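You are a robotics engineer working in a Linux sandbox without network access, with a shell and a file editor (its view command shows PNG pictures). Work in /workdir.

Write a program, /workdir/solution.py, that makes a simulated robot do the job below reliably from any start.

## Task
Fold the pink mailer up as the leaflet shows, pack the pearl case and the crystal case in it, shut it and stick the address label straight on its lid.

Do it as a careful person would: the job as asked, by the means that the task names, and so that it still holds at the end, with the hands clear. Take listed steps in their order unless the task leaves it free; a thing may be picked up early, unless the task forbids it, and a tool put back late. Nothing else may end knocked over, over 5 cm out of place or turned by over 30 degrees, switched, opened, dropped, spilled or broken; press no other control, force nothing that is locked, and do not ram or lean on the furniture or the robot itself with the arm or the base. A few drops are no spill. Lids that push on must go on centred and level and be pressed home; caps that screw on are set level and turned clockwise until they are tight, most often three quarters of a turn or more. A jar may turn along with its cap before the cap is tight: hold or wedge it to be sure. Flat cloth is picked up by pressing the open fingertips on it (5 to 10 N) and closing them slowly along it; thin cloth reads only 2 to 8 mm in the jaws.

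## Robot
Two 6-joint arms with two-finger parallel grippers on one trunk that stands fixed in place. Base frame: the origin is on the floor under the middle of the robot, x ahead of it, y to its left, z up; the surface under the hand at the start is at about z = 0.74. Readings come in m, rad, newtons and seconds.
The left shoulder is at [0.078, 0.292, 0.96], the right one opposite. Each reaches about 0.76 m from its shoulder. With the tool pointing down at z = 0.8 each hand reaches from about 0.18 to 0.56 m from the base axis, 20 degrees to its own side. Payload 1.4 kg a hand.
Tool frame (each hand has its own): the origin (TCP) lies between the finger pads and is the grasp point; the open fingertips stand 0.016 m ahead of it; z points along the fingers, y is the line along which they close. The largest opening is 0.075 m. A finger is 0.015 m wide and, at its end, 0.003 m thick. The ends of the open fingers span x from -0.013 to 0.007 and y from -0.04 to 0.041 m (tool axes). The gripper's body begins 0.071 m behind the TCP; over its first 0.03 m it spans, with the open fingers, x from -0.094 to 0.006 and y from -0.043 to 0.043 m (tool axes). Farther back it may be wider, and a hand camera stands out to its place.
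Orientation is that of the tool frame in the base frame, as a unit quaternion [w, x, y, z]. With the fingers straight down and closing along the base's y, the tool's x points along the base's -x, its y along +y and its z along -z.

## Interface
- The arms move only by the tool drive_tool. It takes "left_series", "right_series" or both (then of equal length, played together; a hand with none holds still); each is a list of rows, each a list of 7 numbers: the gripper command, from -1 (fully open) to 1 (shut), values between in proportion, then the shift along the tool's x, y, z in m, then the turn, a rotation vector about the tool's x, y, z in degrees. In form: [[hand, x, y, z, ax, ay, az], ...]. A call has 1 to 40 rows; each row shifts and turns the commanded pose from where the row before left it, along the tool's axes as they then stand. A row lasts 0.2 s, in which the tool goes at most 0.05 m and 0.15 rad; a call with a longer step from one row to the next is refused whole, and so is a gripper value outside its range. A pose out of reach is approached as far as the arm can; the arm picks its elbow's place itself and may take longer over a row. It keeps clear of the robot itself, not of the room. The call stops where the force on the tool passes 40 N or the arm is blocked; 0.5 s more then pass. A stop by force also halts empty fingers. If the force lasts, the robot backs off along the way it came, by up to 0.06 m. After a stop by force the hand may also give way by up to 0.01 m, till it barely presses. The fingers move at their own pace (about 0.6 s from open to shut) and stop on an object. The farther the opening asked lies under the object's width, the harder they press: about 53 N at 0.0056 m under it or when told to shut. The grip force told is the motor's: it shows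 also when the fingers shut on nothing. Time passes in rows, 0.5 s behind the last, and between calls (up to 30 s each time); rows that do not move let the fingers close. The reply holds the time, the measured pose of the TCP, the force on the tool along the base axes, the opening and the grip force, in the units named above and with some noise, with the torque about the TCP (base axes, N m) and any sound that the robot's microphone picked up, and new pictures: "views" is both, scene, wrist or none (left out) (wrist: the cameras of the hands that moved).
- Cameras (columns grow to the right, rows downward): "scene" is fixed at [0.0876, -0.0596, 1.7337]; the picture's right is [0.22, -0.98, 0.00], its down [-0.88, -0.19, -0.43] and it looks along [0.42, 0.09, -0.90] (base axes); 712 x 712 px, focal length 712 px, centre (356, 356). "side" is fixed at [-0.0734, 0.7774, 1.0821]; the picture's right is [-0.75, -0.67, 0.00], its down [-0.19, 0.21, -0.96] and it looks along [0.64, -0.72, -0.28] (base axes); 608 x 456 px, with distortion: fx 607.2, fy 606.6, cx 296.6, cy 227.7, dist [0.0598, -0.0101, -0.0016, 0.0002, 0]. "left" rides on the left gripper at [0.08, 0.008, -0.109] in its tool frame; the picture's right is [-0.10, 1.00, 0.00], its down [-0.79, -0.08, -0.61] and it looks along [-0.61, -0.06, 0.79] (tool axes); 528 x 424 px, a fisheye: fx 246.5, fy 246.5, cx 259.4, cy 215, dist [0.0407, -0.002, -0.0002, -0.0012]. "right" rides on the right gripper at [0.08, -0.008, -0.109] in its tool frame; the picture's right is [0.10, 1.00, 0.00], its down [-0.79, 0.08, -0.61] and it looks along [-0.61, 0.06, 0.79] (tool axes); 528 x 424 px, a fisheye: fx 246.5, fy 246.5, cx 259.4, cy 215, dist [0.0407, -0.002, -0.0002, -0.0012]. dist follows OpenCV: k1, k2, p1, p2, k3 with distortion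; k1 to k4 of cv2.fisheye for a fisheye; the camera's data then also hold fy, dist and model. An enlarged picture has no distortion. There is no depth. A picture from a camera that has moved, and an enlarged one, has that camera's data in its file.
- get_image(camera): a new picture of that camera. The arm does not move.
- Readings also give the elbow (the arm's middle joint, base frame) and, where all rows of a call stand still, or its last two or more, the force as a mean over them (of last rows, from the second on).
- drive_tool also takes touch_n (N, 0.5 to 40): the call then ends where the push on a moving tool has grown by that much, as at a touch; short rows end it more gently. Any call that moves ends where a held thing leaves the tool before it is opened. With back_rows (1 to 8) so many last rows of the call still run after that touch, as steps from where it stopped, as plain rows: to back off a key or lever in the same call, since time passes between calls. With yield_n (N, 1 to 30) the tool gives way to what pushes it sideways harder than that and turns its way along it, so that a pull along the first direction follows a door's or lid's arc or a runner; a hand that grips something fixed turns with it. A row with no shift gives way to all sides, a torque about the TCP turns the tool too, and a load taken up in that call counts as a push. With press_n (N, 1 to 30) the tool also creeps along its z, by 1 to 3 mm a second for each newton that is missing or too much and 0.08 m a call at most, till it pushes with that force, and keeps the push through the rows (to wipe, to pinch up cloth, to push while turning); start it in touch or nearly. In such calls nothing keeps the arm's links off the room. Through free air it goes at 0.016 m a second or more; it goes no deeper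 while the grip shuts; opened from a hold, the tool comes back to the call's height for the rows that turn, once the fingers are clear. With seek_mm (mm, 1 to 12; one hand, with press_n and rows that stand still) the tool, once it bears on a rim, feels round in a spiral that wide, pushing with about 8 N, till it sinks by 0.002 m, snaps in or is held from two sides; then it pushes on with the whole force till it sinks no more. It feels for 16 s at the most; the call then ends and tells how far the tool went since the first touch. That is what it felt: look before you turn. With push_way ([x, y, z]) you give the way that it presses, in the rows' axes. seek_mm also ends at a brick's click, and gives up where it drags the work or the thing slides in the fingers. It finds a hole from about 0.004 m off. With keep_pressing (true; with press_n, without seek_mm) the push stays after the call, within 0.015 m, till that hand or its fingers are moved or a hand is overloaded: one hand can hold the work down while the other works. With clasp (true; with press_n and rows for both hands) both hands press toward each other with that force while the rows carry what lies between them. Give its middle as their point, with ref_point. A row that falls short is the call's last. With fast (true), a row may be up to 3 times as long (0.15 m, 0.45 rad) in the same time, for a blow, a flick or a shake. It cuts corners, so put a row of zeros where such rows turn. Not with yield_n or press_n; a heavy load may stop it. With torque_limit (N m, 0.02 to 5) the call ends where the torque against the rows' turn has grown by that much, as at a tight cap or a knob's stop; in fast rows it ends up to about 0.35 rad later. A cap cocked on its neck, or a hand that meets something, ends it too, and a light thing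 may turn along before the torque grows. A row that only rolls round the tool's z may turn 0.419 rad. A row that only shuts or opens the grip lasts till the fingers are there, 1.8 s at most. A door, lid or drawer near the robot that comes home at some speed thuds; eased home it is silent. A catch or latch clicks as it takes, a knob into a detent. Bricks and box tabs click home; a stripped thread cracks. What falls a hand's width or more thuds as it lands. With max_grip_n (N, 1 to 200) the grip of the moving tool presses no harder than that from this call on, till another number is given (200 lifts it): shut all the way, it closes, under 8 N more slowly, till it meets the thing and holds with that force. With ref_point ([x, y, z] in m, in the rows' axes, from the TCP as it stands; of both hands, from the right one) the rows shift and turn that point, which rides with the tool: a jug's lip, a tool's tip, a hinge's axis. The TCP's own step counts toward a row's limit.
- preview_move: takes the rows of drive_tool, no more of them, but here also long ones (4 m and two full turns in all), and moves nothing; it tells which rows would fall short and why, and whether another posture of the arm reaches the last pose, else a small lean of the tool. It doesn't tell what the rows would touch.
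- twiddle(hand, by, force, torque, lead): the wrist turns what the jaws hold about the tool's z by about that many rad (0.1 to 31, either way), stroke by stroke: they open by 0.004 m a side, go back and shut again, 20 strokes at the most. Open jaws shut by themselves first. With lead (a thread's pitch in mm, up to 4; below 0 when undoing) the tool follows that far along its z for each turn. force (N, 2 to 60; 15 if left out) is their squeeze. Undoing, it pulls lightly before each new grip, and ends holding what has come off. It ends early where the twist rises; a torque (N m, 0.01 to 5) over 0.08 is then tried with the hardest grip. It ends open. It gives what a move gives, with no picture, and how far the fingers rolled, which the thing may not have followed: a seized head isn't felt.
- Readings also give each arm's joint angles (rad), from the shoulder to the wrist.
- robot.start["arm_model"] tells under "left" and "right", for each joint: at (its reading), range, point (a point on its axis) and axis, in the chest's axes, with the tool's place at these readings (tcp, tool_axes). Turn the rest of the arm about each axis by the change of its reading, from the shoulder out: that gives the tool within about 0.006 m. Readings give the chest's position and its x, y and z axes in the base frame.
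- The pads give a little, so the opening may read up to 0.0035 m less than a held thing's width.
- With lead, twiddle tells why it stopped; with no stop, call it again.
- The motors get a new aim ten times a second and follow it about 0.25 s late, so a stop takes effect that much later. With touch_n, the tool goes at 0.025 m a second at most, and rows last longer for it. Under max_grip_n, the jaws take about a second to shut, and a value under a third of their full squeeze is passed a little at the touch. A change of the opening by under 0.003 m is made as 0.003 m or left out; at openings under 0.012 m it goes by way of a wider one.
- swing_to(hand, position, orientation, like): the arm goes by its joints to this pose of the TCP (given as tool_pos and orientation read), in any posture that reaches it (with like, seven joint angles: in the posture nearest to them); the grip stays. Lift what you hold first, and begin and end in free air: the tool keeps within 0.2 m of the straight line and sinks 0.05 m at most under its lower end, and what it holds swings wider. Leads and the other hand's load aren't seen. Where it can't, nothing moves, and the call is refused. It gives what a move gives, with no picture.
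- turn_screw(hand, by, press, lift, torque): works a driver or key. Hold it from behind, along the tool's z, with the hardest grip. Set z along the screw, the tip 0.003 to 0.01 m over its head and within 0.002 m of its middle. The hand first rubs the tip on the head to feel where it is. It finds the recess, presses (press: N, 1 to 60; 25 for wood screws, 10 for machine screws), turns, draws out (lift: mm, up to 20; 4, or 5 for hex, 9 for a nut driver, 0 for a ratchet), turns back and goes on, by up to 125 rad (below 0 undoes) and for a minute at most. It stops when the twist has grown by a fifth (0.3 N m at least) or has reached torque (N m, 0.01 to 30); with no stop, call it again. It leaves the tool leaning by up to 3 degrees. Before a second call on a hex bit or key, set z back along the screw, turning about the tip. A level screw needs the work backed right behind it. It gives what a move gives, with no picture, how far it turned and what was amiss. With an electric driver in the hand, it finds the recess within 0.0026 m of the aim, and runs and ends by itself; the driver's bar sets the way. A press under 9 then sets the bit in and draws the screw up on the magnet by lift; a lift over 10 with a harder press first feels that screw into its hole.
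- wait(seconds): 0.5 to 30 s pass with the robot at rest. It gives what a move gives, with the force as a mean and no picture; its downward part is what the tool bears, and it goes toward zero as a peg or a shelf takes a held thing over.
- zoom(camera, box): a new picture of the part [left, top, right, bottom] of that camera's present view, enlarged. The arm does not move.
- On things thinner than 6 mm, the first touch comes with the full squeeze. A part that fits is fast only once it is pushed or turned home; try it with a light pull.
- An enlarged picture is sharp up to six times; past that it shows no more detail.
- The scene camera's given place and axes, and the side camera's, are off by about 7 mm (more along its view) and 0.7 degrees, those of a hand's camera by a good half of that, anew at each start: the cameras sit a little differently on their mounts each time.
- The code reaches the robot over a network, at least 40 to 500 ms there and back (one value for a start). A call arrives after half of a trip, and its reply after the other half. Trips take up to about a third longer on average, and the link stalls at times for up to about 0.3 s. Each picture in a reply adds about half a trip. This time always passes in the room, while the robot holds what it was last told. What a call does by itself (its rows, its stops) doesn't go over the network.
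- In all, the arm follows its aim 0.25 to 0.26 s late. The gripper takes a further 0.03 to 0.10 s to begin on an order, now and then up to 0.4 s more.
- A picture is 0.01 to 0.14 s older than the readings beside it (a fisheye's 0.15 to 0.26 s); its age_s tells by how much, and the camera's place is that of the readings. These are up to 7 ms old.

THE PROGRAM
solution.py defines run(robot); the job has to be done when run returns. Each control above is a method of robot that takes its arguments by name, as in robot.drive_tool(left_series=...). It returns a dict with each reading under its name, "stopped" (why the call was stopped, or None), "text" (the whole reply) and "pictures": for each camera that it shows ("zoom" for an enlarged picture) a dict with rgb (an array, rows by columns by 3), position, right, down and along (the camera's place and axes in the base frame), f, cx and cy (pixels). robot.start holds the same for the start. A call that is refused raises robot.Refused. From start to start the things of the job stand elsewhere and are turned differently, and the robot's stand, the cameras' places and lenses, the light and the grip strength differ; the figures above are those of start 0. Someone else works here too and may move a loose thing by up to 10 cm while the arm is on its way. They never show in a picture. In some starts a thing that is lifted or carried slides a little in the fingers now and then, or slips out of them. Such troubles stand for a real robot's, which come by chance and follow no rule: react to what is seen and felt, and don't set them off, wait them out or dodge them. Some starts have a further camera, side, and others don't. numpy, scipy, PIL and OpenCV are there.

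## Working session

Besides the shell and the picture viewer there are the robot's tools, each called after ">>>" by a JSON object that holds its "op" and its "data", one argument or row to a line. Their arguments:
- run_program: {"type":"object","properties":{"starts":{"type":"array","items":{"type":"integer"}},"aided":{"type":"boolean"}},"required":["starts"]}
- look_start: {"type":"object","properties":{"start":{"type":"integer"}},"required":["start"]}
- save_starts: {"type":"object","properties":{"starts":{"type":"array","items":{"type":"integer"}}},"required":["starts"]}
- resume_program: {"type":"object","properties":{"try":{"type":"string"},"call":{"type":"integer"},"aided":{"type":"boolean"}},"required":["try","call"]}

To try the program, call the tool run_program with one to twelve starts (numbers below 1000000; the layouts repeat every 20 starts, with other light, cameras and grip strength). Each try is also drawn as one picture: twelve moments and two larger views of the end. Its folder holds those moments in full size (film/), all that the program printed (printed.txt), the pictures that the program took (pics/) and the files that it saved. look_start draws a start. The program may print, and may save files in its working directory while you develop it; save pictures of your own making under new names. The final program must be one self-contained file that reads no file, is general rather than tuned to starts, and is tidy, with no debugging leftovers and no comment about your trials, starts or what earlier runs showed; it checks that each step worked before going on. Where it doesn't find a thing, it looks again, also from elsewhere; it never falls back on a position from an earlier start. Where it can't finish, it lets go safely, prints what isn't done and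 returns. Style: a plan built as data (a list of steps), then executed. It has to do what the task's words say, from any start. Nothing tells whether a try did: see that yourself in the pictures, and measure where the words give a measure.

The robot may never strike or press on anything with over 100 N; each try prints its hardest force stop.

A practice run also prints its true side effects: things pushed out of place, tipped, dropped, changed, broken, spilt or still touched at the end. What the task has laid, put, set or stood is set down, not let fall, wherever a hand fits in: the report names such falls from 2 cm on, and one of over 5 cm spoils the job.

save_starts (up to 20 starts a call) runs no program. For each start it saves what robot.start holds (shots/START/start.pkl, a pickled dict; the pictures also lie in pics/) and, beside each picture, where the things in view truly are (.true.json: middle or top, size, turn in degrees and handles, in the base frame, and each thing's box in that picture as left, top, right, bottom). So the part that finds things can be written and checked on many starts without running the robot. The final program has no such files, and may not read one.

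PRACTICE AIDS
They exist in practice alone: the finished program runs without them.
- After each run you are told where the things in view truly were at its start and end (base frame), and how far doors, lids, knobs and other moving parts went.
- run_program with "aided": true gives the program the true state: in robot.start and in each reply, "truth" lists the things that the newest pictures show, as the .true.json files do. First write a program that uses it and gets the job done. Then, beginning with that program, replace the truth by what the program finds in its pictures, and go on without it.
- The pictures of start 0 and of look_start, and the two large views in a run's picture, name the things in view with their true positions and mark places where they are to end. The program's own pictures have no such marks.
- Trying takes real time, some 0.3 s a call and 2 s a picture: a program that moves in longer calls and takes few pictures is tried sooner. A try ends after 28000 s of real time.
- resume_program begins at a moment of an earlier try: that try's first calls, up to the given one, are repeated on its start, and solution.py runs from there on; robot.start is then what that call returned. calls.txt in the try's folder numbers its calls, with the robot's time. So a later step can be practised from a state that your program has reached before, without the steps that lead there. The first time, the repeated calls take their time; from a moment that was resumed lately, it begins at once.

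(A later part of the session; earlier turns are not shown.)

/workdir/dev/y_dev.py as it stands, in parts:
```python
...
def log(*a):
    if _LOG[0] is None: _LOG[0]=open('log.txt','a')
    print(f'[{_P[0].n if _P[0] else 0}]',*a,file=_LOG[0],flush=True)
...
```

```bash
cd /workdir/dev; cat x_lock.py; W=190 ./seg 101_start58 470 560 | grep -v '^\[[0-9]*\] \. l'
```

```text
_both=both
def both(job,tag=''):
    A=tang(0); s='left' if STEP[0]==13 else 'right'
    if STEP[0] not in (13,14) or A.get(s+' outer',0)<80: return _both(job,tag)
    o,a=placed(job.poses['mailer']); m=_P[0].T['mailer']; f=lambda v,n=0:','.join(f'{x:.{n}f}' for x in v)
    p,R=job.rig.where(s)
    log('   .',f"{f(a.T@(p-o)*1000,1)} e {f(a.T@(p-job.rig.aim[s].tip)*1000,1)} r {f(np.degrees(a.T@rotvec(R@job.rig.aim[s].axes.T)),1)} F {f(a.T@job.rig.force(s))} g{job.rig.gap(s)*1000:.1f}/{job.rig.reading[s+'_grasp_force']:.0f} box {f(a.T@(np.array(m['centre'])-o)*1000,1)} {wrap(m['yaw']-job.poses['mailer'][2]):.1f}",
        f"o {A[s+' outer']:.1f} t {A[s+' top']:.1f} i {A[s+' inner']:.1f} sum {A[s+' top']+A[s+' inner']:.1f} ears {A[s+' front ear']:.1f} {A[s+' back ear']:.1f} f {A['front']:.1f} b {A['back']:.1f}")
[470] . -76.4,18.7,35.8 e 2.6,6.7,5.8 r 1.2,-1.4,0.7 F -1,-0,1 g33.6/0 box -0.2,3.0,1.0 -0.6 o 90.5 t 13.9 i 111.2 sum 125.1 ears 94.9 93.8 f 86.0 b 91.5
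[471] . -79.1,15.9,30.9 e 2.6,3.9,3.8 r 0.9,-1.0,0.2 F -0,2,2 g23.8/1 box 0.8,2.0,1.0 0.4 o 89.9 t 12.4 i 132.9 sum 145.3 ears 91.9 92.9 f 86.0 b 91.5
[472] !! ['stopped in row 6 (left hand): the held thing left the tool; the commanded pose is now the measured one']
[473] . -83.5,18.7,19.5 e 5.5,6.7,5.5 r 1.7,-1.5,0.5 F 1,0,4 g15.8/2 box 0.7,1.0,1.0 0.4 o 90.5 t 34.1 i 131.3 sum 165.4 ears 90.0 90.0 f 86.0 b 91.5
[474] . -86.0,17.1,18.0 e 3.0,5.1,4.0 r 1.3,-0.9,0.3 F 1,1,1 g7.6/14 box 0.7,-0.0,1.0 0.4 o 90.5 t 53.5 i 124.9 sum 178.4 ears 90.0 90.0 f 86.0 b 91.5
[476] . -85.1,13.3,16.9 e 2.2,1.3,0.9 r 0.3,-0.6,-0.0 F 1,-0,0 g14.4/0 box 0.7,-1.0,1.0 0.4 o 90.3 t 52.1 i 122.1 sum 174.2 ears 89.8 89.8 f 86.0 b 91.5
[477] . -83.9,12.1,45.1 e -1.7,-1.3,-1.6 r -0.5,0.5,0.4 F 0,1,-1 g30.2/1 box -0.3,-1.0,2.0 0.4 o 89.3 t 39.2 i 114.5 sum 153.7 ears 89.4 89.5 f 86.0 b 91.5
[478] . -81.4,12.9,48.4 e -0.4,-0.5,-2.5 r -0.6,0.1,0.4 F 1,-0,0 g48.4/0 box -1.3,1.0,1.0 -1.6 o 88.8 t 43.5 i 107.1 sum 150.6 ears 89.5 89.5 f 86.0 b 91.5
[479] . -79.2,11.2,46.5 e -1.5,-3.9,-4.2 r -1.1,-0.4,0.8 F -1,-0,7 g48.4/1 box -1.2,2.0,1.0 -1.6 o 88.2 t 51.9 i 102.3 sum 154.2 ears 89.5 89.5 f 86.0 b 91.5
[480] . -80.2,11.2,42.8 e 0.5,-2.5,-3.7 r -0.9,-0.5,-0.1 F 1,1,5 g57.8/1 box -1.2,2.0,1.0 -1.6 o 89.5 t 52.1 i 115.0 sum 167.1 ears 89.4 89.5 f 86.0 b 91.5
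[481] . -81.1,12.0,41.4 e 4.9,-1.3,-4.2 r -0.5,-2.0,0.8 F 0,-1,4 g57.8/1 box -1.2,2.0,1.0 -1.6 o 90.5 t 55.5 i 123.1 sum 178.6 ears 90.0 90.0 f 86.0 b 91.5
[482] . -82.1,10.4,37.7 e 3.8,-2.9,-6.9 r -0.7,-1.6,0.4 F 3,1,14 g58.2/3 box -1.2,2.0,1.0 -1.6 o 90.0 t 69.9 i 110.2 sum 180.1 ears 89.5 89.5 f 86.0 b 91.5
[483] !! ['heard: click, click']
[483] . -82.2,10.5,36.8 e 3.7,-2.8,-7.8 r -0.6,-1.5,0.6 F 2,0,13 g58.0/2 box -2.2,5.0,1.0 -0.6 o 90.4 t 82.9 i 97.5 sum 180.4 ears 90.0 90.0 f 86.0 b 91.5
[484] . -81.5,11.7,43.0 e -0.7,-2.1,-1.8 r -0.8,0.6,-0.3 F 1,-0,-0 g57.6/0 box -3.2,5.1,1.0 -0.6 o 89.5 t 81.6 i 97.6 sum 179.2 ears 89.4 89.5 f 86.0 b 91.5
[485] . -75.2,10.2,85.6 e 0.2,-1.0,-1.8 r -0.8,0.5,-0.3 F 2,0,-0 g57.6/0 box -2.2,5.0,1.0 0.4 o 89.5 t 81.6 i 97.6 sum 179.2 ears 89.4 89.5 f 86.0 b 91.5
[488] . -252.5,-71.9,189.8 e -0.3,-0.0,-0.2 r -0.2,0.1,0.2 F -0,1,0 g74.6/0 box -2.2,4.0,1.0 0.4 o 89.5 t 81.6 i 97.6 sum 179.2 ears 89.4 89.5 f 87.7 b 91.3
[489] . -252.5,-71.9,189.8 e -0.3,-0.0,-0.2 r -0.2,0.1,0.2 F 1,1,-0 g74.6/0 box -2.2,4.0,1.0 0.4 o 89.5 t 81.5 i 97.6 sum 179.1 ears 89.4 89.5 f 87.7 b 91.1
[495] look 401,-37,-88 d2,2,0 e-2,-0,-0.2 q0.82 b=90 lo=90 lt=90/82 li=90 rbe=96
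[495] === step 14 lock the right side wall cpu 76
[497] gL -1.3,-0.1,0.0 q0.77
[500] gR -0.2,-0.2,0.0 q0.83
[501] . r L -77,-3,52 e -3,-3,-6 F 1.6,2.2,10.2 g40 | R 87,-2,23 e 1,-2,1 F 0.6,-0.8,0.4 g44  | box -0,2,1 0 t0 rbe=105 rfe=107
[502] . r L -77,-3,52 e -2,-3,-6 F 0.0,1.2,10.1 g40 | R 116,-2,70 e 0,-2,-0 F 0.1,0.7,-0.7 g44  | box -0,2,1 0 t0 rbe=96 rfe=99
[505] gR 0.2,-1.3,0.0 q0.83
[506] . r L -77,-4,52 e -2,-4,-6 F 0.4,0.7,10.1 g40 | R 210,12,7 e 0,-0,-0 F 0.2,0.2,1.7 g0  | box -1,2,1 0 t0 
[507] . 101.7,13.3,53.4 e 1.0,1.3,1.1 r 0.4,0.3,0.3 F 1,-0,2 g68.8/0 box -1.4,0.9,1.0 0.2 o 90.6 t 9.3 i 38.1 sum 47.4 ears 98.8 95.8 f 87.9 b 90.3
[508] . 81.3,17.3,51.6 e -0.2,5.3,5.2 r 1.6,0.5,-0.1 F 2,0,2 g43.8/0 box -1.4,0.9,1.0 0.2 o 90.7 t 28.3 i 55.8 sum 84.1 ears 98.8 96.4 f 87.9 b 90.3
[509] . 77.4,19.2,36.1 e -1.6,7.2,6.1 r 2.1,1.0,-0.1 F 1,-1,2 g34.0/1 box -1.4,1.9,1.0 0.2 o 90.6 t 59.1 i 69.9 sum 129.0 ears 98.8 97.1 f 87.9 b 90.3
[510] . 80.4,17.9,30.1 e -1.2,5.9,3.0 r 1.3,0.8,-0.6 F 1,1,1 g24.2/1 box -2.4,0.9,1.0 0.2 o 88.3 t 67.6 i 83.6 sum 151.2 ears 92.5 93.7 f 87.9 b 90.3
[511] . 84.1,15.7,15.4 e -4.9,3.7,1.4 r 0.8,1.1,0.2 F -0,1,1 g16.8/0 box -2.4,0.9,1.0 0.2 o 89.2 t 67.9 i 102.4 sum 170.3 ears 89.6 89.4 f 87.9 b 90.3
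[512] . 87.0,15.4,14.9 e -2.0,3.4,0.9 r 0.8,0.4,-0.1 F 1,-1,2 g7.4/19 box -2.4,0.9,1.0 -0.8 o 90.0 t 71.1 i 109.1 sum 180.2 ears 89.5 89.5 f 87.9 b 90.3
[514] . 86.2,14.3,15.4 e -1.9,2.3,-0.6 r 0.4,0.8,-0.1 F -1,0,-0 g14.4/1 box -2.4,0.9,1.0 -0.8 o 89.5 t 67.2 i 106.5 sum 173.7 ears 89.5 89.5 f 87.9 b 90.3
[515] . 83.4,12.0,44.3 e 0.6,-1.4,-2.4 r -0.3,0.1,-0.5 F 0,1,0 g30.2/1 box -2.4,-0.1,2.0 -0.8 o 89.3 t 56.7 i 100.1 sum 156.8 ears 89.4 89.4 f 87.9 b 90.3
[516] . 80.7,12.5,50.1 e -0.9,-0.8,-0.8 r -0.2,0.3,-0.7 F 1,-2,2 g48.6/1 box -3.4,-0.0,1.0 -0.8 o 87.8 t 58.8 i 94.0 sum 152.8 ears 89.4 89.3 f 87.9 b 90.3
[517] . 77.2,12.6,48.9 e -1.2,-2.5,-1.8 r -0.8,0.7,-1.1 F 1,-3,10 g48.8/2 box -3.4,1.0,1.0 0.2 o 88.0 t 68.3 i 85.4 sum 153.7 ears 89.4 89.3 f 87.9 b 90.3
[518] . 78.5,13.4,43.8 e -2.8,-0.3,-2.6 r -0.1,1.0,0.5 F 0,0,5 g58.0/1 box -3.4,1.0,1.0 0.2 o 89.0 t 72.4 i 96.1 sum 168.5 ears 89.4 89.4 f 87.9 b 90.3
[519] . 78.5,13.8,42.5 e -8.1,0.5,-3.1 r 0.2,2.8,-0.6 F -2,1,3 g58.0/1 box -3.4,1.0,1.0 0.2 o 89.4 t 73.8 i 100.4 sum 174.2 ears 89.4 89.4 f 87.9 b 90.3
[520] . 78.5,11.9,38.7 e -8.1,-1.4,-5.9 r -0.1,2.7,0.1 F -4,-2,13 g58.2/2 box -3.4,1.0,1.0 0.2 o 89.4 t 73.9 i 100.3 sum 174.2 ears 89.4 89.4 f 87.9 b 90.3
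[521] . 80.2,9.6,35.8 e -6.4,-3.7,-8.8 r -0.3,1.9,-0.1 F -4,-3,21 g58.4/2 box -3.4,1.0,1.0 0.2 o 89.4 t 73.9 i 100.3 sum 174.2 ears 89.4 89.4 f 87.9 b 90.3
[522] . 81.2,8.1,33.3 e -5.4,-5.2,-11.4 r -0.8,2.0,0.0 F -4,-3,24 g58.6/4 box -3.4,1.0,1.0 0.2 o 89.4 t 73.9 i 100.3 sum 174.2 ears 89.4 89.4 f 87.9 b 90.3
[523] . 75.2,15.4,46.9 e -4.9,0.1,-1.5 r 0.2,1.1,1.1 F -2,0,4 g54.2/1 box -3.4,1.0,1.0 0.2 o 87.6 t 71.5 i 79.7 sum 151.2 ears 89.4 89.3 f 87.9 b 90.3
[524] . 83.7,17.4,45.1 e -1.1,5.4,3.1 r 1.5,0.1,-0.1 F 0,1,1 g12.6/2 box -3.4,1.0,1.0 0.2 o 90.4 t 63.5 i 99.2 sum 162.7 ears 90.9 90.7 f 87.9 b 90.3
[525] . 84.2,14.6,14.9 e -3.8,2.6,0.9 r 0.3,1.0,0.1 F -1,1,-1 g17.6/0 box -3.4,1.0,1.0 0.2 o 89.3 t 66.1 i 104.4 sum 170.5 ears 89.6 89.4 f 87.9 b 90.3
[526] . 85.0,13.3,14.2 e -3.0,1.3,0.2 r 0.4,0.6,0.2 F -0,-0,0 g7.6/10 box -4.4,-0.0,1.0 0.2 o 89.9 t 71.6 i 108.6 sum 180.2 ears 89.5 89.5 f 87.9 b 90.3
[528] . 86.2,13.1,15.8 e -2.0,1.1,-0.2 r 0.4,0.6,-0.0 F -2,-0,-2 g13.6/1 box -4.4,-0.0,2.0 0.2 o 89.7 t 68.9 i 107.2 sum 176.1 ears 89.5 89.5 f 87.9 b 90.3
[529] . 83.3,13.1,46.1 e 0.3,-0.3,-0.6 r -0.1,0.3,-0.5 F -1,1,0 g30.4/1 box -4.4,-0.0,2.0 0.2 o 88.2 t 57.4 i 99.2 sum 156.6 ears 89.3 89.4 f 87.9 b 90.3
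[530] . 79.9,13.1,50.4 e -1.9,-0.2,-0.5 r -0.2,0.7,-0.4 F -1,-0,1 g48.4/0 box -4.4,-0.0,1.0 0.2 o 87.6 t 58.7 i 93.3 sum 152.0 ears 89.2 89.3 f 87.9 b 90.3
[531] . 77.2,12.7,49.0 e -1.4,-2.4,-1.7 r -0.7,1.6,-1.2 F -0,-3,10 g48.8/2 box -4.4,-0.0,1.0 0.2 o 87.8 t 69.3 i 83.9 sum 153.2 ears 89.2 89.3 f 87.9 b 90.3
[532] . 78.8,13.3,43.5 e -2.7,-0.5,-3.0 r -0.2,1.0,0.5 F 0,-1,4 g58.0/1 box -4.4,-0.0,1.0 0.2 o 89.1 t 73.9 i 96.0 sum 169.9 ears 89.4 89.4 f 87.9 b 90.3
[533] . 76.6,13.1,41.0 e -10.1,-0.2,-4.7 r 0.0,3.2,-0.5 F -3,-1,4 g58.0/1 box -4.4,-0.0,1.0 0.2 o 89.2 t 75.7 i 97.1 sum 172.8 ears 89.4 89.4 f 87.9 b 90.3
[534] . 77.2,11.3,38.3 e -9.5,-2.0,-6.4 r -0.4,3.0,-0.5 F -5,-4,16 g58.2/2 box -4.4,-0.0,1.0 0.2 o 89.2 t 75.7 i 97.0 sum 172.7 ears 89.4 89.4 f 87.9 b 90.3
[535] . 79.2,8.7,35.4 e -7.5,-4.6,-9.2 r -0.5,2.8,-0.4 F -5,-5,23 g58.4/3 box -4.4,-0.0,1.0 0.2 o 89.2 t 75.7 i 97.0 sum 172.7 ears 89.4 89.4 f 87.9 b 90.3
[536] . 80.7,6.7,31.3 e -6.1,-6.6,-13.3 r -1.1,2.5,-0.5 F -5,-5,25 g58.6/3 box -4.4,-0.0,1.0 0.2 o 89.2 t 75.7 i 97.0 sum 172.7 ears 89.4 89.4 f 87.9 b 90.3
[537] . 74.1,16.3,46.5 e -6.1,1.0,-1.9 r 0.1,1.2,1.0 F -3,0,4 g54.2/1 box -4.4,-0.0,1.0 0.2 o 87.6 t 73.3 i 77.6 sum 150.9 ears 89.4 89.3 f 87.9 b 90.3
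[538] . 84.2,16.6,44.8 e -0.7,4.6,2.8 r 1.3,0.4,-0.2 F -0,1,1 g14.4/1 box -4.4,-0.0,1.0 0.2 o 88.9 t 63.8 i 95.0 sum 158.8 ears 89.8 89.8 f 87.9 b 90.3
[539] . 84.6,13.9,15.1 e -3.6,1.9,1.1 r 0.2,1.4,0.3 F -0,-1,2 g15.6/0 box -4.4,-0.0,1.0 0.2 o 89.5 t 68.6 i 104.9 sum 173.5 ears 89.5 89.4 f 87.9 b 90.3
[540] . 85.6,13.5,14.1 e -2.6,1.5,0.1 r 0.3,0.9,0.3 F -1,2,-0 g7.2/37 box -4.4,-0.0,1.0 0.2 o 89.8 t 72.1 i 108.2 sum 180.3 ears 89.5 89.5 f 87.9 b 90.3
[542] . 82.6,12.4,15.5 e -2.7,0.4,-0.5 r 0.2,0.8,0.3 F -0,0,-1 g14.2/0 box -4.4,-0.0,1.0 0.2 o 89.4 t 68.8 i 104.4 sum 173.2 ears 89.5 89.4 f 87.9 b 90.3
[543] . 81.6,11.9,45.6 e 1.5,-1.5,-1.1 r -0.1,-0.1,-0.3 F -1,1,-0 g30.0/1 box -4.5,-1.0,2.0 0.2 o 88.8 t 60.1 i 97.5 sum 157.6 ears 89.4 89.4 f 87.9 b 90.3
[544] . 78.2,12.1,50.2 e -0.7,-1.2,-0.7 r -0.3,0.2,-0.5 F -1,1,1 g51.2/1 box -5.5,-1.0,1.0 0.2 o 87.5 t 59.9 i 91.1 sum 151.0 ears 89.2 89.3 f 87.9 b 90.3
[545] . 75.5,11.4,48.7 e -0.2,-3.6,-2.0 r -1.1,1.2,-1.0 F -0,0,8 g51.4/2 box -5.4,0.0,1.0 0.2 o 87.8 t 69.6 i 84.0 sum 153.6 ears 89.2 89.3 f 87.9 b 90.3
[546] . 76.3,12.7,43.7 e -2.3,-1.1,-2.8 r -0.3,0.6,0.2 F -0,1,3 g57.6/1 box -5.4,0.0,1.0 0.2 o 89.0 t 75.6 i 93.0 sum 168.6 ears 89.4 89.4 f 87.9 b 90.3
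[547] . 75.7,12.8,41.1 e -8.2,-0.5,-4.5 r 0.2,2.8,-0.6 F -3,1,4 g57.6/0 box -5.4,0.0,1.0 0.2 o 89.3 t 75.5 i 97.4 sum 172.9 ears 89.4 89.4 f 87.9 b 90.3
[548] . 76.3,10.9,38.4 e -7.6,-2.4,-6.2 r -0.1,2.7,-0.4 F -3,-3,14 g58.0/2 box -5.4,0.0,1.0 0.2 o 89.3 t 75.5 i 97.4 sum 172.9 ears 89.4 89.4 f 87.9 b 90.3
[549] . 78.3,8.9,35.6 e -5.6,-4.4,-9.1 r -0.3,2.2,-0.5 F -5,-5,22 g58.0/3 box -5.4,0.0,1.0 0.2 o 89.3 t 75.5 i 97.4 sum 172.9 ears 89.4 89.4 f 87.9 b 90.3
[550] . 79.3,6.5,31.5 e -4.6,-6.8,-13.1 r -1.0,1.8,-0.7 F -5,-3,25 g58.4/4 box -5.4,0.0,1.0 0.2 o 89.3 t 75.5 i 97.4 sum 172.9 ears 89.4 89.4 f 87.9 b 90.3
[551] . 72.9,15.1,46.5 e -4.4,-0.2,-1.9 r 0.2,0.8,1.1 F -2,0,5 g53.8/1 box -5.4,0.0,1.0 0.2 o 87.7 t 73.2 i 78.2 sum 151.4 ears 89.4 89.3 f 87.9 b 90.3
[552] . 81.6,16.8,44.9 e -0.5,4.8,2.9 r 1.6,-0.1,-0.0 F -0,-1,2 g14.0/1 box -5.4,0.0,1.0 0.2 o 90.4 t 63.4 i 94.9 sum 158.3 ears 90.0 90.3 f 87.9 b 90.3
[553] . r L -78,-6,51 e -4,-6,-7 F 0.7,0.1,9.5 g40 | R 88,12,99 e -0,-0,-2 F 0.0,0.6,-0.6 g44  | box -5,0,1 0 t0 rbe=89 rfe=90 ri=64 ro=52 rt=44
[557] look 398,-33,-88 d-3,4,0 e-3,-1,0.0 q0.76 lt=90/83 li=90/97 rfe=99/88 ro=54 rt=35 ri=71
[557] TROUBLE the right wall has not clicked home
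```

```bash
cd /workdir/dev; cat > lk3.py <<'E'
import sys,glob,re
for d in sorted(sum([glob.glob(f'/workdir/runs/{a}*') for a in sys.argv[1:]],[])):
    out=[os for os in [d.split('/')[-1]]]; prev=None
    for l in open(d+'/log.txt'):
        if '=== step 13' in l or '=== step 14' in l: out.append('\n   '+l.split()[6])
        m=re.search(r' e (\S+) r \S+ F (\S+) g([\d.]+)/(\d+) .* o (\S+) t (\S+) i \S+ sum (\S+)',l)
        if m:
            e,F,g,gf,o,t,s=m.groups(); F=float(F.split(',')[2]); g=float(g)
            if g<9: out.append(f'| pinch t{float(t):.0f}:')
            elif g>56: out.append(f'{float(t):.0f}/{float(s):.0f}F{F:.0f}')
        if 'click' in l and 'heard' in l: out.append('C'*l.count('click'))
        if 'TROUBLE' in l and 'click' in l: out.append('T\n        ')
    print(' '.join(out)[:1500])
E
python3 lk3.py 101
```

```text
101_start42 
   left 8/45F-0 | pinch t56: 56/166F6 59/180F6 CC 84/180F15 83/179F0 83/179F-0 83/179F0 83/179F0 
   right 9/44F1 | pinch t55: 55/168F6 58/180F6 CC 86/180F12 85/179F-0 85/179F-0 85/179F-0
101_start44 
   left 10/48F1 | pinch t56: 55/164F4 58/180F5 70/180F14 CC 83/180F13 82/179F-0 82/179F-0 82/179F0 82/179F0 
   right 8/45F2 | pinch t54: 53/167F5 58/180F4 CC 87/180F12 86/179F-0 86/179F-0 86/179F-0
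101_start50 
   left 8/43F0 | pinch t55: 50/165F3 56/179F3 81/180F10 CC 84/180F12 82/179F0 82/179F0 82/179F1 82/179F0 
   right 8/46F2 | pinch t54: 50/165F4 58/180F5 CC 84/180F11 82/179F-1 82/179F-1 82/179F-1
101_start51 
   left 9/45F1 | pinch t55: 52/167F4 58/180F6 CC 84/180F13 83/179F-0 83/179F1 83/179F0 83/179F0 
   right 8/48F1 | pinch t54: 45/155F4 51/173F4 75/174F12 75/174F19 68/180F16 T
         | pinch t59: 60/165F3 66/180F4 CC 85/180F12 84/179F0 84/179F-1 84/179F-0
101_start52 
   left 9/46F2 | pinch t57: 56/167F4 60/180F5 CC 85/180F12 84/179F0 84/179F-0 84/179F1 84/179F0 
   right 8/44F1 | pinch t52: 56/168F7 58/180F6 CC 84/180F14 83/179F-0 83/179F-1 83/179F0
101_start58 
   left 8/45F1 | pinch t54: 52/167F5 56/179F4 70/180F14 CC 83/180F13 82/179F-0 82/179F-0 82/179F0 82/179F-0 
   right 9/47F2 | pinch t71: 72/168F5 74/174F3 74/174F13 74/174F21 74/174F24 | pinch t72: 74/170F4 76/173F4 76/173F16 76/173F23 76/173F25 | pinch t72: 76/169F3 76/173F4 76/173F14 76/173F22 76/173F25 T
         T
         T
         T
         T
         T
        
```

```bash
cd /workdir/dev; for r in 42 44 50 52; do awk '/=== step 14/,/=== step 15/' ../runs/101_start$r/log.txt | grep ' sum ' | head -6 | sed 's/ r .* F / F /; s/box [^ ]* [^ ]* //' | cut -c1-130; echo; done;  awk '/=== step 14/,/TROUBLE/' ../runs/101_start51/log.txt | sed 's/ r [-0-9.,]* F / F /; s/  */ /g' | cut -c1-150 | tail -n +8
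```

```text
[470]    . 102.2,12.6,54.5 e 1.4,0.6,2.3 F 1,-1,1 g68.7/0 o 90.6 t 8.6 i 35.3 sum 43.9 ears 95.2 93.5 f 89.8 b 90.2
[471]    . 80.7,16.1,54.9 e -0.8,4.1,8.5 F 1,-1,3 g44.0/0 o 90.6 t 17.3 i 57.8 sum 75.1 ears 95.2 93.6 f 89.8 b 90.2
[472]    . 77.6,17.3,37.3 e -1.4,5.3,7.3 F 1,1,-0 g33.0/0 o 90.2 t 15.1 i 112.1 sum 127.2 ears 95.2 93.6 f 89.8 b 90.2
[473]    . 80.5,16.6,32.5 e -1.2,4.6,5.4 F -0,1,1 g23.2/1 o 89.4 t 13.6 i 133.5 sum 147.1 ears 92.3 92.6 f 89.8 b 90.2
[475]    . 86.9,14.4,16.5 e -2.1,2.4,2.5 F -0,0,2 g16.5/1 o 90.4 t 45.6 i 126.2 sum 171.8 ears 90.0 90.0 f 89.8 b 90.2
[476]    . 87.8,14.1,15.8 e -1.2,2.1,1.8 F -1,0,0 g6.9/28 o 90.5 t 55.2 i 124.2 sum 179.4 ears 89.9 89.9 f 89.8 b 90.2

[463]    . 99.8,13.6,55.6 e -1.0,1.6,3.3 F 1,-1,2 g68.8/0 o 90.4 t 7.5 i 37.2 sum 44.7 ears 97.0 93.4 f 90.5 b 90.0
[464]    . 80.0,16.2,53.1 e -1.5,4.2,6.6 F 1,-1,4 g43.9/0 o 90.6 t 19.7 i 57.4 sum 77.1 ears 97.0 93.9 f 90.5 b 90.0
[465]    . 76.2,16.7,35.6 e -2.8,4.7,5.6 F 0,0,1 g33.8/0 o 89.6 t 20.6 i 108.0 sum 128.6 ears 97.0 93.5 f 90.5 b 90.0
[466]    . 77.6,15.9,32.4 e -4.0,3.9,5.3 F -0,-1,1 g23.0/1 o 88.9 t 19.2 i 129.0 sum 148.2 ears 89.4 89.4 f 90.5 b 90.0
[467]    . 80.3,18.4,22.4 e -8.7,6.4,8.4 F -1,-1,5 g15.1/2 o 90.5 t 34.4 i 131.4 sum 165.8 ears 90.1 90.1 f 90.5 b 90.0
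[468]    . 83.5,18.2,20.9 e -5.5,6.2,6.9 F -0,1,3 g6.8/32 o 90.5 t 54.4 i 124.9 sum 179.3 ears 89.9 89.9 f 90.5 b 90.0

[523]    . 100.1,13.1,55.5 e -0.7,1.1,3.2 F 0,1,2 g72.1/0 o 87.6 t 8.1 i 38.0 sum 46.1 ears 95.2 92.0 f 90.0 b 90.3
[524]    . 79.3,16.4,53.1 e -2.2,4.4,6.7 F 2,-1,3 g44.2/0 o 90.5 t 17.8 i 56.7 sum 74.5 ears 95.2 92.0 f 90.0 b 90.3
[525]    . 75.1,16.6,34.9 e -3.9,4.6,4.9 F -0,0,0 g34.4/0 o 89.8 t 18.1 i 109.4 sum 127.5 ears 95.2 92.0 f 90.0 b 90.3
[526]    . 76.9,15.9,31.1 e -4.7,3.9,4.0 F -0,-0,1 g24.8/1 o 88.9 t 15.3 i 130.9 sum 146.2 ears 89.4 89.4 f 90.0 b 90.3
[527]    . 79.5,18.9,20.3 e -9.5,6.9,6.3 F -1,-1,3 g15.5/2 o 90.5 t 34.6 i 131.4 sum 166.0 ears 90.1 90.1 f 90.0 b 90.3
[528]    . 82.7,18.8,19.2 e -6.3,6.8,5.2 F -3,2,-0 g7.6/14 o 90.5 t 54.1 i 124.5 sum 178.6 ears 90.0 90.0 f 90.0 b 90.3

[566]    . 99.4,13.2,55.0 e -1.4,1.2,2.7 F 1,1,1 g72.6/0 o 89.7 t 8.0 i 36.5 sum 44.5 ears 94.7 92.7 f 89.6 b 90.2
[567]    . 77.5,15.8,52.2 e -4.0,3.8,5.7 F 2,-0,3 g44.7/0 o 90.5 t 18.0 i 57.8 sum 75.8 ears 94.7 92.7 f 89.6 b 90.2
[568]    . 74.6,16.7,34.8 e -4.4,4.7,4.8 F -0,0,2 g33.9/0 o 90.5 t 16.2 i 110.9 sum 127.1 ears 94.6 93.0 f 89.6 b 90.2
[569]    . 77.4,15.7,30.0 e -4.3,3.7,2.9 F -0,-1,2 g24.0/1 o 89.0 t 14.8 i 132.1 sum 146.9 ears 89.8 89.7 f 89.6 b 90.2
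[571]    . 80.4,18.8,19.6 e -8.6,6.8,5.6 F -2,1,3 g15.6/1 o 90.5 t 34.7 i 131.2 sum 165.9 ears 90.0 90.0 f 89.6 b 90.2
[572]    . 83.2,18.2,18.6 e -5.8,6.2,4.6 F -1,1,1 g8.1/12 o 90.5 t 52.3 i 125.2 sum 177.5 ears 90.0 90.0 f 89.6 b 90.2

[504] . l L -41,-53,94 e 1,-1,-1 F -0.7,0.6,-0.9 g24 | box 2,1,1 0 t0 
[510] look 428,136,-90 d-2,-4,-0 e-3,-2,-0.3 q0.83 lt=90/83 li=90/96
[512] gL -1.5,0.7,0.0 q0.77
[513] . l L -76,-1,53 e -1,-1,-5 F -0.1,2.5,9.7 g40 | box -2,3,1 0 t0 
[515] gR 0.7,-0.4,0.0 q0.84
[516] . r L -76,-1,53 e -1,-1,-5 F 0.5,3.3,9.9 g40 | R 87,0,23 e 1,0,1 F 1.0,-0.7,-0.2 g44 | box -2,2,1 0 t0 rbe=104 rfe=103
[517] . r L -76,-1,53 e -1,-1,-5 F 0.1,0.8,10.3 g40 | R 117,1,67 e 1,1,-3 F 0.2,-0.7,-0.3 g44 | box -2,2,1 0 t0 rbe=94 rfe=97
[520] gR 1.5,-0.9,0.0 q0.84
[521] . r L -76,-2,53 e -1,-2,-5 F 1.3,0.4,9.3 g40 | R 212,13,8 e 2,1,1 F 0.6,-0.6,0.0 g0 | box -2,2,1 0 t0 
[522] . 100.9,13.5,55.9 e 0.1,1.5,3.6 F 1,-1,1 g71.8/0 box -1.6,2.9,1.0 0.3 o 86.6 t 8.3 i 39.2 sum 47.5 ears 96.9 93.7 f 89.8 b 90.2
[523] . 79.5,17.7,55.4 e -2.1,5.7,8.9 F 1,-0,2 g43.9/0 box -1.6,2.9,1.0 1.3 o 90.6 t 15.6 i 53.5 sum 69.1 ears 96.8 93.8 f 89.8 b 90.2
[524] . 75.3,17.8,39.7 e -3.7,5.8,9.7 F -0,-2,2 g34.1/0 box -1.6,2.9,1.0 1.3 o 90.4 t 17.4 i 101.4 sum 118.8 ears 96.8 93.7 f 89.8 b 90.2
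[525] . 76.0,17.3,34.9 e -5.7,5.3,7.8 F 0,-0,2 g24.1/1 box -5.6,1.9,1.0 1.3 o 88.0 t 15.7 i 126.4 sum 142.1 ears 90.8 90.8 f 89.8 b 90.2
[526] . 79.1,20.2,24.0 e -9.9,8.2,10.0 F -0,-1,5 g15.6/3 box -5.6,1.9,1.0 1.3 o 90.5 t 30.5 i 133.1 sum 163.6 ears 90.1 90.1 f 89.8 b 90.2
[527] . 82.6,20.1,22.5 e -6.4,8.1,8.5 F -2,1,2 g7.2/28 box -5.6,1.9,1.0 1.3 o 90.5 t 53.5 i 125.4 sum 178.9 ears 89.9 89.9 f 89.8 b 90.2
[529] . 82.0,15.8,20.1 e -1.7,3.8,4.1 F 0,1,0 g14.0/0 box -4.6,1.9,1.0 1.3 o 90.4 t 51.2 i 123.7 sum 174.9 ears 90.0 89.9 f 89.8 b 90.2
[530] . 78.4,15.6,48.9 e -0.1,2.2,2.2 F -2,1,1 g30.6/0 box -4.6,1.9,1.0 1.3 o 86.6 t 39.5 i 103.9 sum 143.4 ears 89.3 89.3 f 89.8 b 90.2
[531] . 74.4,14.4,53.1 e -2.9,1.1,2.2 F -2,-0,1 g50.7/0 box -4.6,1.9,1.0 1.3 o 85.5 t 37.6 i 100.5 sum 138.1 ears 89.2 89.2 f 89.8 b 90.2
[532] . 72.3,13.0,50.3 e -1.9,-2.1,-0.4 F -1,-0,6 g50.8/0 box -4.6,1.9,1.0 1.3 o 86.0 t 40.4 i 100.3 sum 140.7 ears 89.2 89.2 f 89.8 b 90.2
[533] . 70.9,15.0,44.1 e -6.1,1.2,-2.3 F -2,0,4 g58.0/1 box -4.6,1.9,1.0 1.3 o 88.3 t 45.1 i 109.8 sum 154.9 ears 89.4 89.4 f 89.8 b 90.2
[534] . 73.8,12.9,41.5 e -8.5,-0.4,-4.1 F -0,-1,4 g58.0/1 box -4.6,1.9,1.0 1.3 o 90.2 t 50.9 i 121.7 sum 172.6 ears 89.7 89.7 f 89.8 b 90.2
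[535] . 73.8,11.7,35.9 e -8.5,-1.6,-8.8 F -3,-3,12 g58.2/2 box -4.6,1.9,1.0 1.3 o 89.3 t 74.7 i 98.8 sum 173.5 ears 89.4 89.4 f 89.8 b 90.2
[536] . 74.5,10.6,32.7 e -7.8,-2.7,-11.9 F -5,-2,19 g58.5/4 box -4.6,1.9,1.0 1.3 o 89.3 t 74.7 i 98.8 sum 173.5 ears 89.4 89.4 f 89.8 b 90.2
[537] . 74.5,-5.9,11.6 e -7.8,-19.2,-33.0 F -5,4,16 g56.9/0 box -3.6,-6.1,1.0 -3.7 o 90.0 t 67.5 i 112.6 sum 180.1 ears 89.5 89.5 f 89.8 b 90.2
[538] . 70.4,9.4,41.5 e -5.4,-5.9,-6.9 F -3,1,1 g54.0/0 box -3.6,-7.1,1.0 -3.7 o 87.8 t 57.0 i 96.3 sum 153.3 ears 89.3 89.3 f 89.8 b 90.2
[539] . r L -75,-4,51 e -1,-4,-7 F 2.1,-0.3,7.8 g40 | R 73,27,56 e -7,15,14 F -1.4,1.1,6.1 g13 | box -4,-6,1 -4 t0 rbe=89 rfe=89 ri=71 ro=68 rt=47
[540] . r L -75,-3,51 e -1,-3,-7 F 2.7,0.6,7.1 g40 | R 58,36,48 e -26,24,34 F 0.1,-7.8,23.4 g18 | box -4,-6,2 -4 t1 b=88 rbe=91 ri=98 ro=71 rt=21
[541] . r L -75,-3,51 e -1,-3,-7 F 1.2,-0.2,5.9 g40 | R 57,36,46 e -27,24,32 F 0.1,-6.2,19.2 g6 | box -4,-6,2 -3 t1 rbe=98
[543] . r L -75,-4,51 e -1,-4,-7 F 2.3,0.6,6.0 g40 | R 52,37,46 e -31,25,30 F -2.5,-3.3,14.7 g14 | box -4,-5,1 -3 t0 rbe=100 ro=75
[544] . r L -75,-4,51 e -1,-4,-7 F 2.1,-1.0,7.6 g40 | R 70,23,56 e -8,10,9 F -2.5,1.4,3.4 g30 | box -4,-5,1 -3 t0 rbe=96 rfe=97 ri=84 ro=72 rt=34
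[545] . r L -76,-4,51 e -1,-4,-7 F 1.6,-0.6,6.8 g40 | R 67,20,61 e -10,7,10 F -1.8,0.3,5.2 g50 | box -4,-4,1 -3 t0 rbe=94 ri=87 rt=31
[546] . r L -76,-4,51 e -1,-4,-7 F 2.6,0.2,7.5 g40 | R 62,20,59 e -12,5,8 F -0.6,-0.7,9.0 g50 | box -4,-4,1 -3 t0 ri=90 rt=28
[547] . r L -76,-4,51 e -1,-4,-7 F 1.1,-0.5,6.8 g40 | R 59,16,46 e -18,3,-1 F -2.6,-0.2,6.9 g58 | box -3,-4,1 -2 t0 rbe=89 rfe=93 ro=65
[548] . r L -75,-4,51 e -1,-4,-7 F 3.1,-0.1,7.3 g40 | R 57,18,44 e -25,4,-1 F -6.9,1.0,9.8 g58 | box -3,-4,1 -2 t0 rbe=87 rfe=90
[549] . r L -75,-4,51 e -1,-4,-7 F 1.6,-0.5,7.3 g40 | R 58,15,39 e -24,2,-5 F -5.9,0.7,17.9 g57 | box -3,-4,1 -2 t0 ri=96 rt=22
[550] . r L -75,-4,51 e -1,-4,-7 F 2.3,0.5,5.8 g40 | R 58,14,36 e -24,1,-8 F -6.5,0.8,25.4 g57 | box -3,-4,1 -2 t0 rbe=89 rfe=92 ri=100 rt=18
[551] . r L -75,-4,51 e -1,-4,-7 F 3.1,-1.2,6.9 g40 | R 59,12,30 e -23,-1,-15 F -7.9,2.3,28.7 g57 | box -3,-4,1 -2 t0 rbe=91 rfe=96 ri=102 ro=67 rt=16
[552] . r L -75,-4,52 e 0,-4,-7 F 2.5,0.2,7.4 g40 | R 64,18,47 e -11,3,-2 F -3.4,2.2,3.9 g54 | box -2,-4,1 -2 t0 rbe=86 rfe=90 ri=88 ro=56 rt=32
[553] . r L -75,-4,51 e -0,-4,-7 F 1.8,-0.9,8.4 g40 | R 81,26,55 e 1,14,13 F 2.2,-0.6,7.7 g14 | box -3,-5,1 -3 t0 rbe=88 ri=81 ro=43 rt=42
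[554] . r L -75,-3,52 e -1,-3,-7 F 1.3,0.6,7.5 g40 | R 87,39,48 e 4,27,34 F 4.0,-8.6,28.4 g16 | box -3,-4,1 -2 t0 rbe=90 ri=73 rt=50
[555] . r L -75,-3,52 e -1,-3,-7 F 2.3,-0.4,5.9 g40 | R 86,41,49 e 2,29,35 F 3.6,-8.8,26.7 g13 | box -3,-3,1 -2 t0 rbe=94 ri=68 rt=55
[557] . r L -76,-3,51 e -1,-3,-7 F 1.4,0.6,5.9 g40 | R 80,43,50 e -0,31,34 F 2.8,-5.6,22.5 g14 | box -3,-2,1 -2 t0 rbe=106 ri=80 rt=43
[558] . r L -76,-4,51 e -1,-4,-7 F 0.3,-1.1,7.4 g40 | R 79,17,49 e 4,4,2 F 2.5,-1.1,0.9 g31 | box -4,-3,1 -2 t0 rbe=100 rfe=99
[559] . r L -76,-3,51 e -1,-3,-7 F -0.5,0.1,7.2 g40 | R 75,14,50 e 0,1,-1 F -1.9,2.1,-1.3 g50 | box -4,-3,1 -2 t0 rbe=93 rfe=97 ri=84 ro=38 rt=41
[560] . r L -76,-3,51 e -1,-3,-7 F 1.6,0.3,7.5 g40 | R 74,12,46 e 3,-3,-5 F -0.8,0.6,5.0 g50 | box -4,-3,1 -2 t0 rbe=92 ro=34
[561] . r L -76,-4,51 e -1,-4,-7 F 0.0,-1.2,8.2 g40 | R 76,11,41 e 2,-3,-5 F 1.0,-0.4,1.7 g58 | box -4,-3,1 -2 t0 
[562] . r L -76,-4,51 e -1,-4,-7 F 2.3,-0.6,7.0 g40 | R 79,10,40 e -1,-3,-6 F 0.7,-0.8,1.3 g58 | box -4,-3,1 -2 t0 rbe=90 rfe=87
[563] . r L -76,-3,51 e -1,-3,-7 F 0.8,-0.7,7.9 g40 | R 82,10,36 e 2,-3,-9 F 1.0,-0.2,9.4 g58 apart 30 | box -4,-3,1 -2 t0 rbe=86 rfe=85 ri=85 ro=32
[564] . r L -76,-3,51 e -1,-3,-7 F 2.6,-0.2,7.5 g40 | R 84,9,33 e 4,-4,-11 F -1.5,-0.3,16.5 g58 apart 30 | box -4,-3,1 -2 t0 rbe=84 rfe=83
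[565] . r L -76,-3,51 e -1,-3,-7 F 2.1,0.0,7.5 g40 | R 85,7,30 e 6,-6,-15 F -1.8,0.1,24.2 g58 apart 30 | box -4,-3,1 -2 t0 ro=30
[566] . r L -76,-4,51 e -1,-4,-7 F 1.4,-0.3,7.6 g40 | R 78,12,43 e 5,-3,-6 F -1.0,0.2,3.0 g54 | box -4,-3,1 -2 t0 
[567] . r L -76,-4,51 e -1,-4,-7 F 0.8,-0.8,7.6 g40 | R 78,28,55 e 1,16,13 F -0.2,0.2,8.6 g14 | box -4,-3,1 -2 t0 rbe=90 rfe=88 ri=81 ro=44
[568] . r L -76,-4,51 e -1,-4,-7 F 1.3,-0.8,7.7 g40 | R 84,14,101 e 0,2,-0 F -0.7,0.5,-0.4 g44 | box -4,-3,1 -2 t0 rfe=85 ri=74 rt=39
[572] look 422,138,-92 d-6,2,-2 e-3,-2,0.1 q0.77 lt=90/83 li=90/96 ro=44 rt=36 ri=77
[572] TROUBLE the right wall has not clicked home
```

```bash
cd /workdir/dev; W=400 ./seg 101_start58 557 650 | sed 's/ r [-0-9.,]* F / F /; s/  */ /g' | cut -c1-165 | head -48
```

```text
[557] look 398,-33,-88 d-3,4,0 e-3,-1,0.0 q0.76 lt=90/83 li=90/97 rfe=99/88 ro=54 rt=35 ri=71
[557] TROUBLE the right wall has not clicked home
[563] look 399,-33,-88 d0,0,0 e-1,-1,0.0 q0.79 b=90 lt=90/82 rfe=94/88 ro=54 rt=35/44 ri=75/64
[565] gL -2.3,0.7,0.0 q0.80
[566] . l L -77,-3,53 e -2,-3,-6 F 0.1,1.7,12.6 g39 | box -1,3,1 -0 t0 
[568] gR 0.8,-2.5,0.0 q0.77
[569] . r L -77,-3,53 e -2,-3,-5 F 0.4,1.9,12.4 g39 | R 210,11,5 e -0,-1,-2 F -0.2,-0.6,1.5 g0 | box -1,2,1 -0 t0 
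[570] . r L -77,-4,53 e -2,-4,-5 F 1.2,2.1,12.3 g39 | R 102,10,50 e 1,-2,-2 F -0.1,-0.7,-0.2 g72 | box -1,2,1 -0 t0 
[571] . r L -78,-4,51 e -3,-4,-7 F 1.8,0.5,10.0 g40 | R 85,12,43 e 3,-0,-3 F 1.2,-2.4,1.0 g49 | box -5,2,1 -0 t0 lt=84 rfe=88 ri=98 rt=21
[572] . r L -78,-5,50 e -3,-5,-8 F -0.0,1.5,10.9 g39 | R 76,20,38 e -3,8,8 F 3.8,-1.6,7.7 g48 | box -9,6,1 3 t0 rbe=120 rfe=119 ri=120 ro=60 rt=-2
[573] . r L -79,-5,51 e -4,-5,-8 F -1.1,2.3,12.4 g40 | R 72,23,37 e -10,11,10 F 1.9,-0.3,3.9 g50 | box -10,7,3 4 t1 rbe=159 rfe=161 ri=117 ro=67
[574] . r L -79,-4,50 e -4,-4,-8 F -0.4,2.1,11.4 g39 | R 77,24,26 e -12,12,12 F 6.6,-9.0,19.7 g52 | box -10,8,1 4 t0 ri=106 rt=12
[575] . r L -79,-4,50 e -4,-4,-8 F -0.1,2.0,10.9 g39 | R 78,25,26 e -11,13,12 F 3.3,-7.3,18.5 g52 | box -10,8,1 4 t0 
[577] . r L -79,-4,50 e -4,-4,-8 F 0.0,1.4,12.0 g39 | R 73,24,27 e -6,12,11 F 7.6,-6.6,14.1 g52 | box -11,8,1 4 t0 rbe=136 rfe=158 ri=104 ro=70
[578] . r L -81,-22,46 e -7,-22,-12 F 1.5,-2.7,8.1 g40 | R 57,42,67 e -17,28,20 F -4.3,5.4,1.8 g54 | box -14,8,22 16 t13 rfe=100 ro=67 rt=13
[579] . r L -75,-38,50 e -1,-38,-9 F 9.1,-8.2,8.2 g39 | R 50,50,84 e -22,36,33 F -13.9,9.7,3.0 g68 | box -5,2,31 26 t17 li=95 rbe=130 rfe=99 ri=108 rt=10
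[580] . r L -74,-38,51 e 1,-38,-7 F 10.7,-8.2,6.9 g39 | R 51,49,80 e -18,34,29 F -10.8,10.7,6.0 g72 | box -4,2,28 26 t15 
[581] . r L -75,-40,51 e -1,-40,-8 F 7.1,-6.6,8.0 g39 | R 53,48,64 e -19,34,18 F -5.2,10.4,5.6 g70 | box -7,-2,18 26 t10 rbe=140 ri=103 ro=72 rt=13
[582] !! ['stopped in row 4 (right hand): the held thing left the tool; the commanded pose is now the measured one']
[583] . r L -78,-31,49 e -4,-31,-9 F 1.8,-2.1,10.9 g40 | R 74,13,43 e -3,0,-3 F -0.3,1.6,4.5 g59 | box -10,-10,1 18 t0 lw=-16 rbe=96 ri=85 ro=51 rt=31
[584] . r L -78,-31,49 e -4,-31,-9 F 1.6,-2.3,10.0 g40 | R 75,11,39 e -2,-2,-5 F -0.6,3.0,12.5 g59 | box -10,-10,1 18 t0 rfe=97 rt=33
[585] . r L -79,-31,50 e -4,-31,-9 F 2.7,-2.4,9.9 g40 | R 77,9,36 e -1,-4,-8 F -1.4,5.4,15.4 g59 | box -10,-10,1 18 t0 ro=49 rt=35
[586] . r L -79,-31,49 e -4,-31,-9 F 2.4,-2.4,9.3 g40 | R 77,8,34 e -0,-6,-10 F -2.3,4.2,23.6 g59 | box -10,-10,1 18 t0 
[587] . r L -79,-31,49 e -4,-31,-9 F 1.4,-3.4,11.3 g40 | R 74,9,42 e 3,-6,-6 F -0.5,1.6,1.4 g56 | box -10,-10,1 17 t0 rfe=91 ri=88 ro=46
[588] . r L -79,-30,49 e -4,-30,-9 F 1.9,-2.7,11.4 g40 | R 79,24,53 e 3,12,11 F 2.1,-2.3,8.4 g14 | box -11,-9,1 18 t0 rfe=83 ri=90 ro=33
[589] . r L -79,-29,49 e -4,-29,-9 F 1.1,-2.7,12.3 g40 | R 72,26,24 e -7,14,10 F 0.5,1.2,6.3 g15 | box -11,-10,1 17 t0 rbe=106 rfe=105 ri=120 rt=48
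[590] . r L -79,-29,49 e -4,-29,-9 F 1.4,-2.7,10.9 g40 | R 71,26,25 e -8,14,11 F -0.9,2.1,5.2 g7 | box -11,-10,1 17 t0 rbe=103 rfe=102 ro=31
[592] . r L -79,-29,49 e -4,-29,-9 F 2.0,-3.0,11.0 g40 | R 68,23,24 e -6,11,8 F -0.2,1.1,3.3 g14 | box -11,-10,1 17 t0 rbe=111 rfe=110 ro=34 rt=47
[593] . r L -79,-29,49 e -4,-29,-9 F 0.4,-3.2,10.2 g40 | R 69,10,45 e 0,-3,-2 F -0.6,0.1,0.4 g30 | box -11,-12,1 15 t0 ro=33 rt=44
[594] . r L -79,-29,49 e -4,-29,-9 F 0.6,-1.5,11.3 g40 | R 70,8,47 e 2,-5,-4 F -1.0,0.7,0.8 g51 | box -11,-12,1 15 t0 
[595] . r L -79,-28,49 e -4,-28,-9 F 0.8,-2.2,11.8 g40 | R 68,4,42 e 4,-11,-8 F 0.2,0.8,3.3 g51 | box -11,-12,1 15 t0 
[596] . r L -79,-28,49 e -4,-28,-9 F 1.3,-2.0,10.4 g40 | R 70,6,40 e 3,-8,-6 F 1.1,0.5,1.7 g57 | box -11,-12,1 15 t0 rbe=109
[597] . r L -79,-28,49 e -4,-28,-9 F 0.7,-1.9,11.4 g40 | R 70,7,40 e -3,-6,-6 F 0.0,0.3,1.6 g57 | box -11,-12,1 15 t0 rfe=108
[598] . r L -79,-28,49 e -4,-28,-9 F 1.1,-3.4,10.1 g40 | R 71,4,35 e -2,-9,-10 F -1.5,2.2,10.3 g57 | box -11,-12,1 15 t0 rfe=105 ri=118
[599] . r L -79,-28,49 e -4,-28,-9 F 1.7,-1.9,10.3 g40 | R 72,1,32 e -0,-12,-12 F -3.0,3.7,17.0 g56 | box -11,-12,1 15 t0 rbe=102 rfe=100 ri=102 rt=32
[600] . r L -79,-28,49 e -4,-28,-9 F 1.9,-1.4,10.7 g40 | R 73,0,30 e 1,-13,-15 F -3.6,4.3,23.8 g56 | box -11,-12,1 15 t0 
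[601] . r L -79,-28,49 e -4,-28,-9 F 1.4,-2.8,11.8 g40 | R 70,4,40 e 3,-11,-9 F -0.7,0.2,1.0 g54 | box -11,-12,1 15 t0 rbe=99 ri=99
[602] . r L -79,-28,49 e -4,-28,-10 F 1.0,-2.9,11.7 g40 | R 74,26,54 e 3,14,12 F 2.0,-3.1,12.4 g15 | box -11,-12,1 15 t0 rbe=92 rfe=97 ri=91 ro=41
[603] . r L -79,-20,49 e -4,-20,-9 F 1.2,-1.6,9.9 g40 | R 70,47,47 e -4,35,33 F 4.7,-11.1,29.9 g16 | box -15,4,1 20 t0 rbe=84 ri=86 ro=38 rt=38
[604] . r L -79,-20,50 e -4,-20,-9 F 1.0,-0.9,11.3 g40 | R 69,49,48 e -5,37,34 F 3.0,-7.4,25.8 g7 | box -15,4,1 20 t0 ro=35 rt=40
[606] . r L -79,-19,50 e -4,-19,-9 F 1.4,-1.0,11.0 g40 | R 68,49,48 e -1,37,32 F 5.9,-7.1,24.5 g14 | box -15,5,1 21 t0 rbe=85 ri=90 ro=34 rt=36
[607] . r L -79,-20,50 e -4,-20,-9 F 0.4,-1.6,10.5 g40 | R 68,17,49 e 4,3,3 F 2.2,-0.5,3.3 g30 | box -15,5,1 21 t0 lw=-19 rbe=100 rfe=100 ro=37
[608] . r L -79,-20,50 e -4,-20,-9 F 1.0,-1.5,11.0 g40 | R 58,14,52 e -4,0,1 F -2.3,0.3,-0.3 g51 | box -15,5,1 21 t0 rbe=96 ro=50 rt=30
[609] . r L -79,-20,50 e -4,-20,-9 F 1.2,-0.5,11.2 g40 | R 56,13,51 e -3,-2,0 F -0.0,-1.1,7.7 g51 | box -15,5,1 21 t0 ri=87
[610] . r L -79,-19,50 e -4,-19,-9 F 1.4,-1.5,11.1 g40 | R 59,18,48 e -3,4,1 F 0.2,1.2,8.0 g58 | box -15,5,1 21 t0 ri=84 rt=27
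[611] . r L -79,-19,49 e -4,-19,-9 F 0.9,-0.4,10.7 g40 | R 59,18,47 e -8,5,2 F -2.4,1.9,9.9 g58 | box -15,5,1 20 t0 ro=56
[612] . r L -79,-19,50 e -4,-19,-9 F 2.8,-1.2,9.6 g40 | R 61,15,44 e -6,2,-1 F -4.5,0.8,19.5 g57 | box -15,5,1 20 t0 
[613] . r L -79,-19,49 e -4,-19,-9 F 1.2,-0.9,10.0 g40 | R 63,11,41 e -5,-2,-4 F -4.4,0.4,26.0 g57 | box -15,5,1 20 t0 
```

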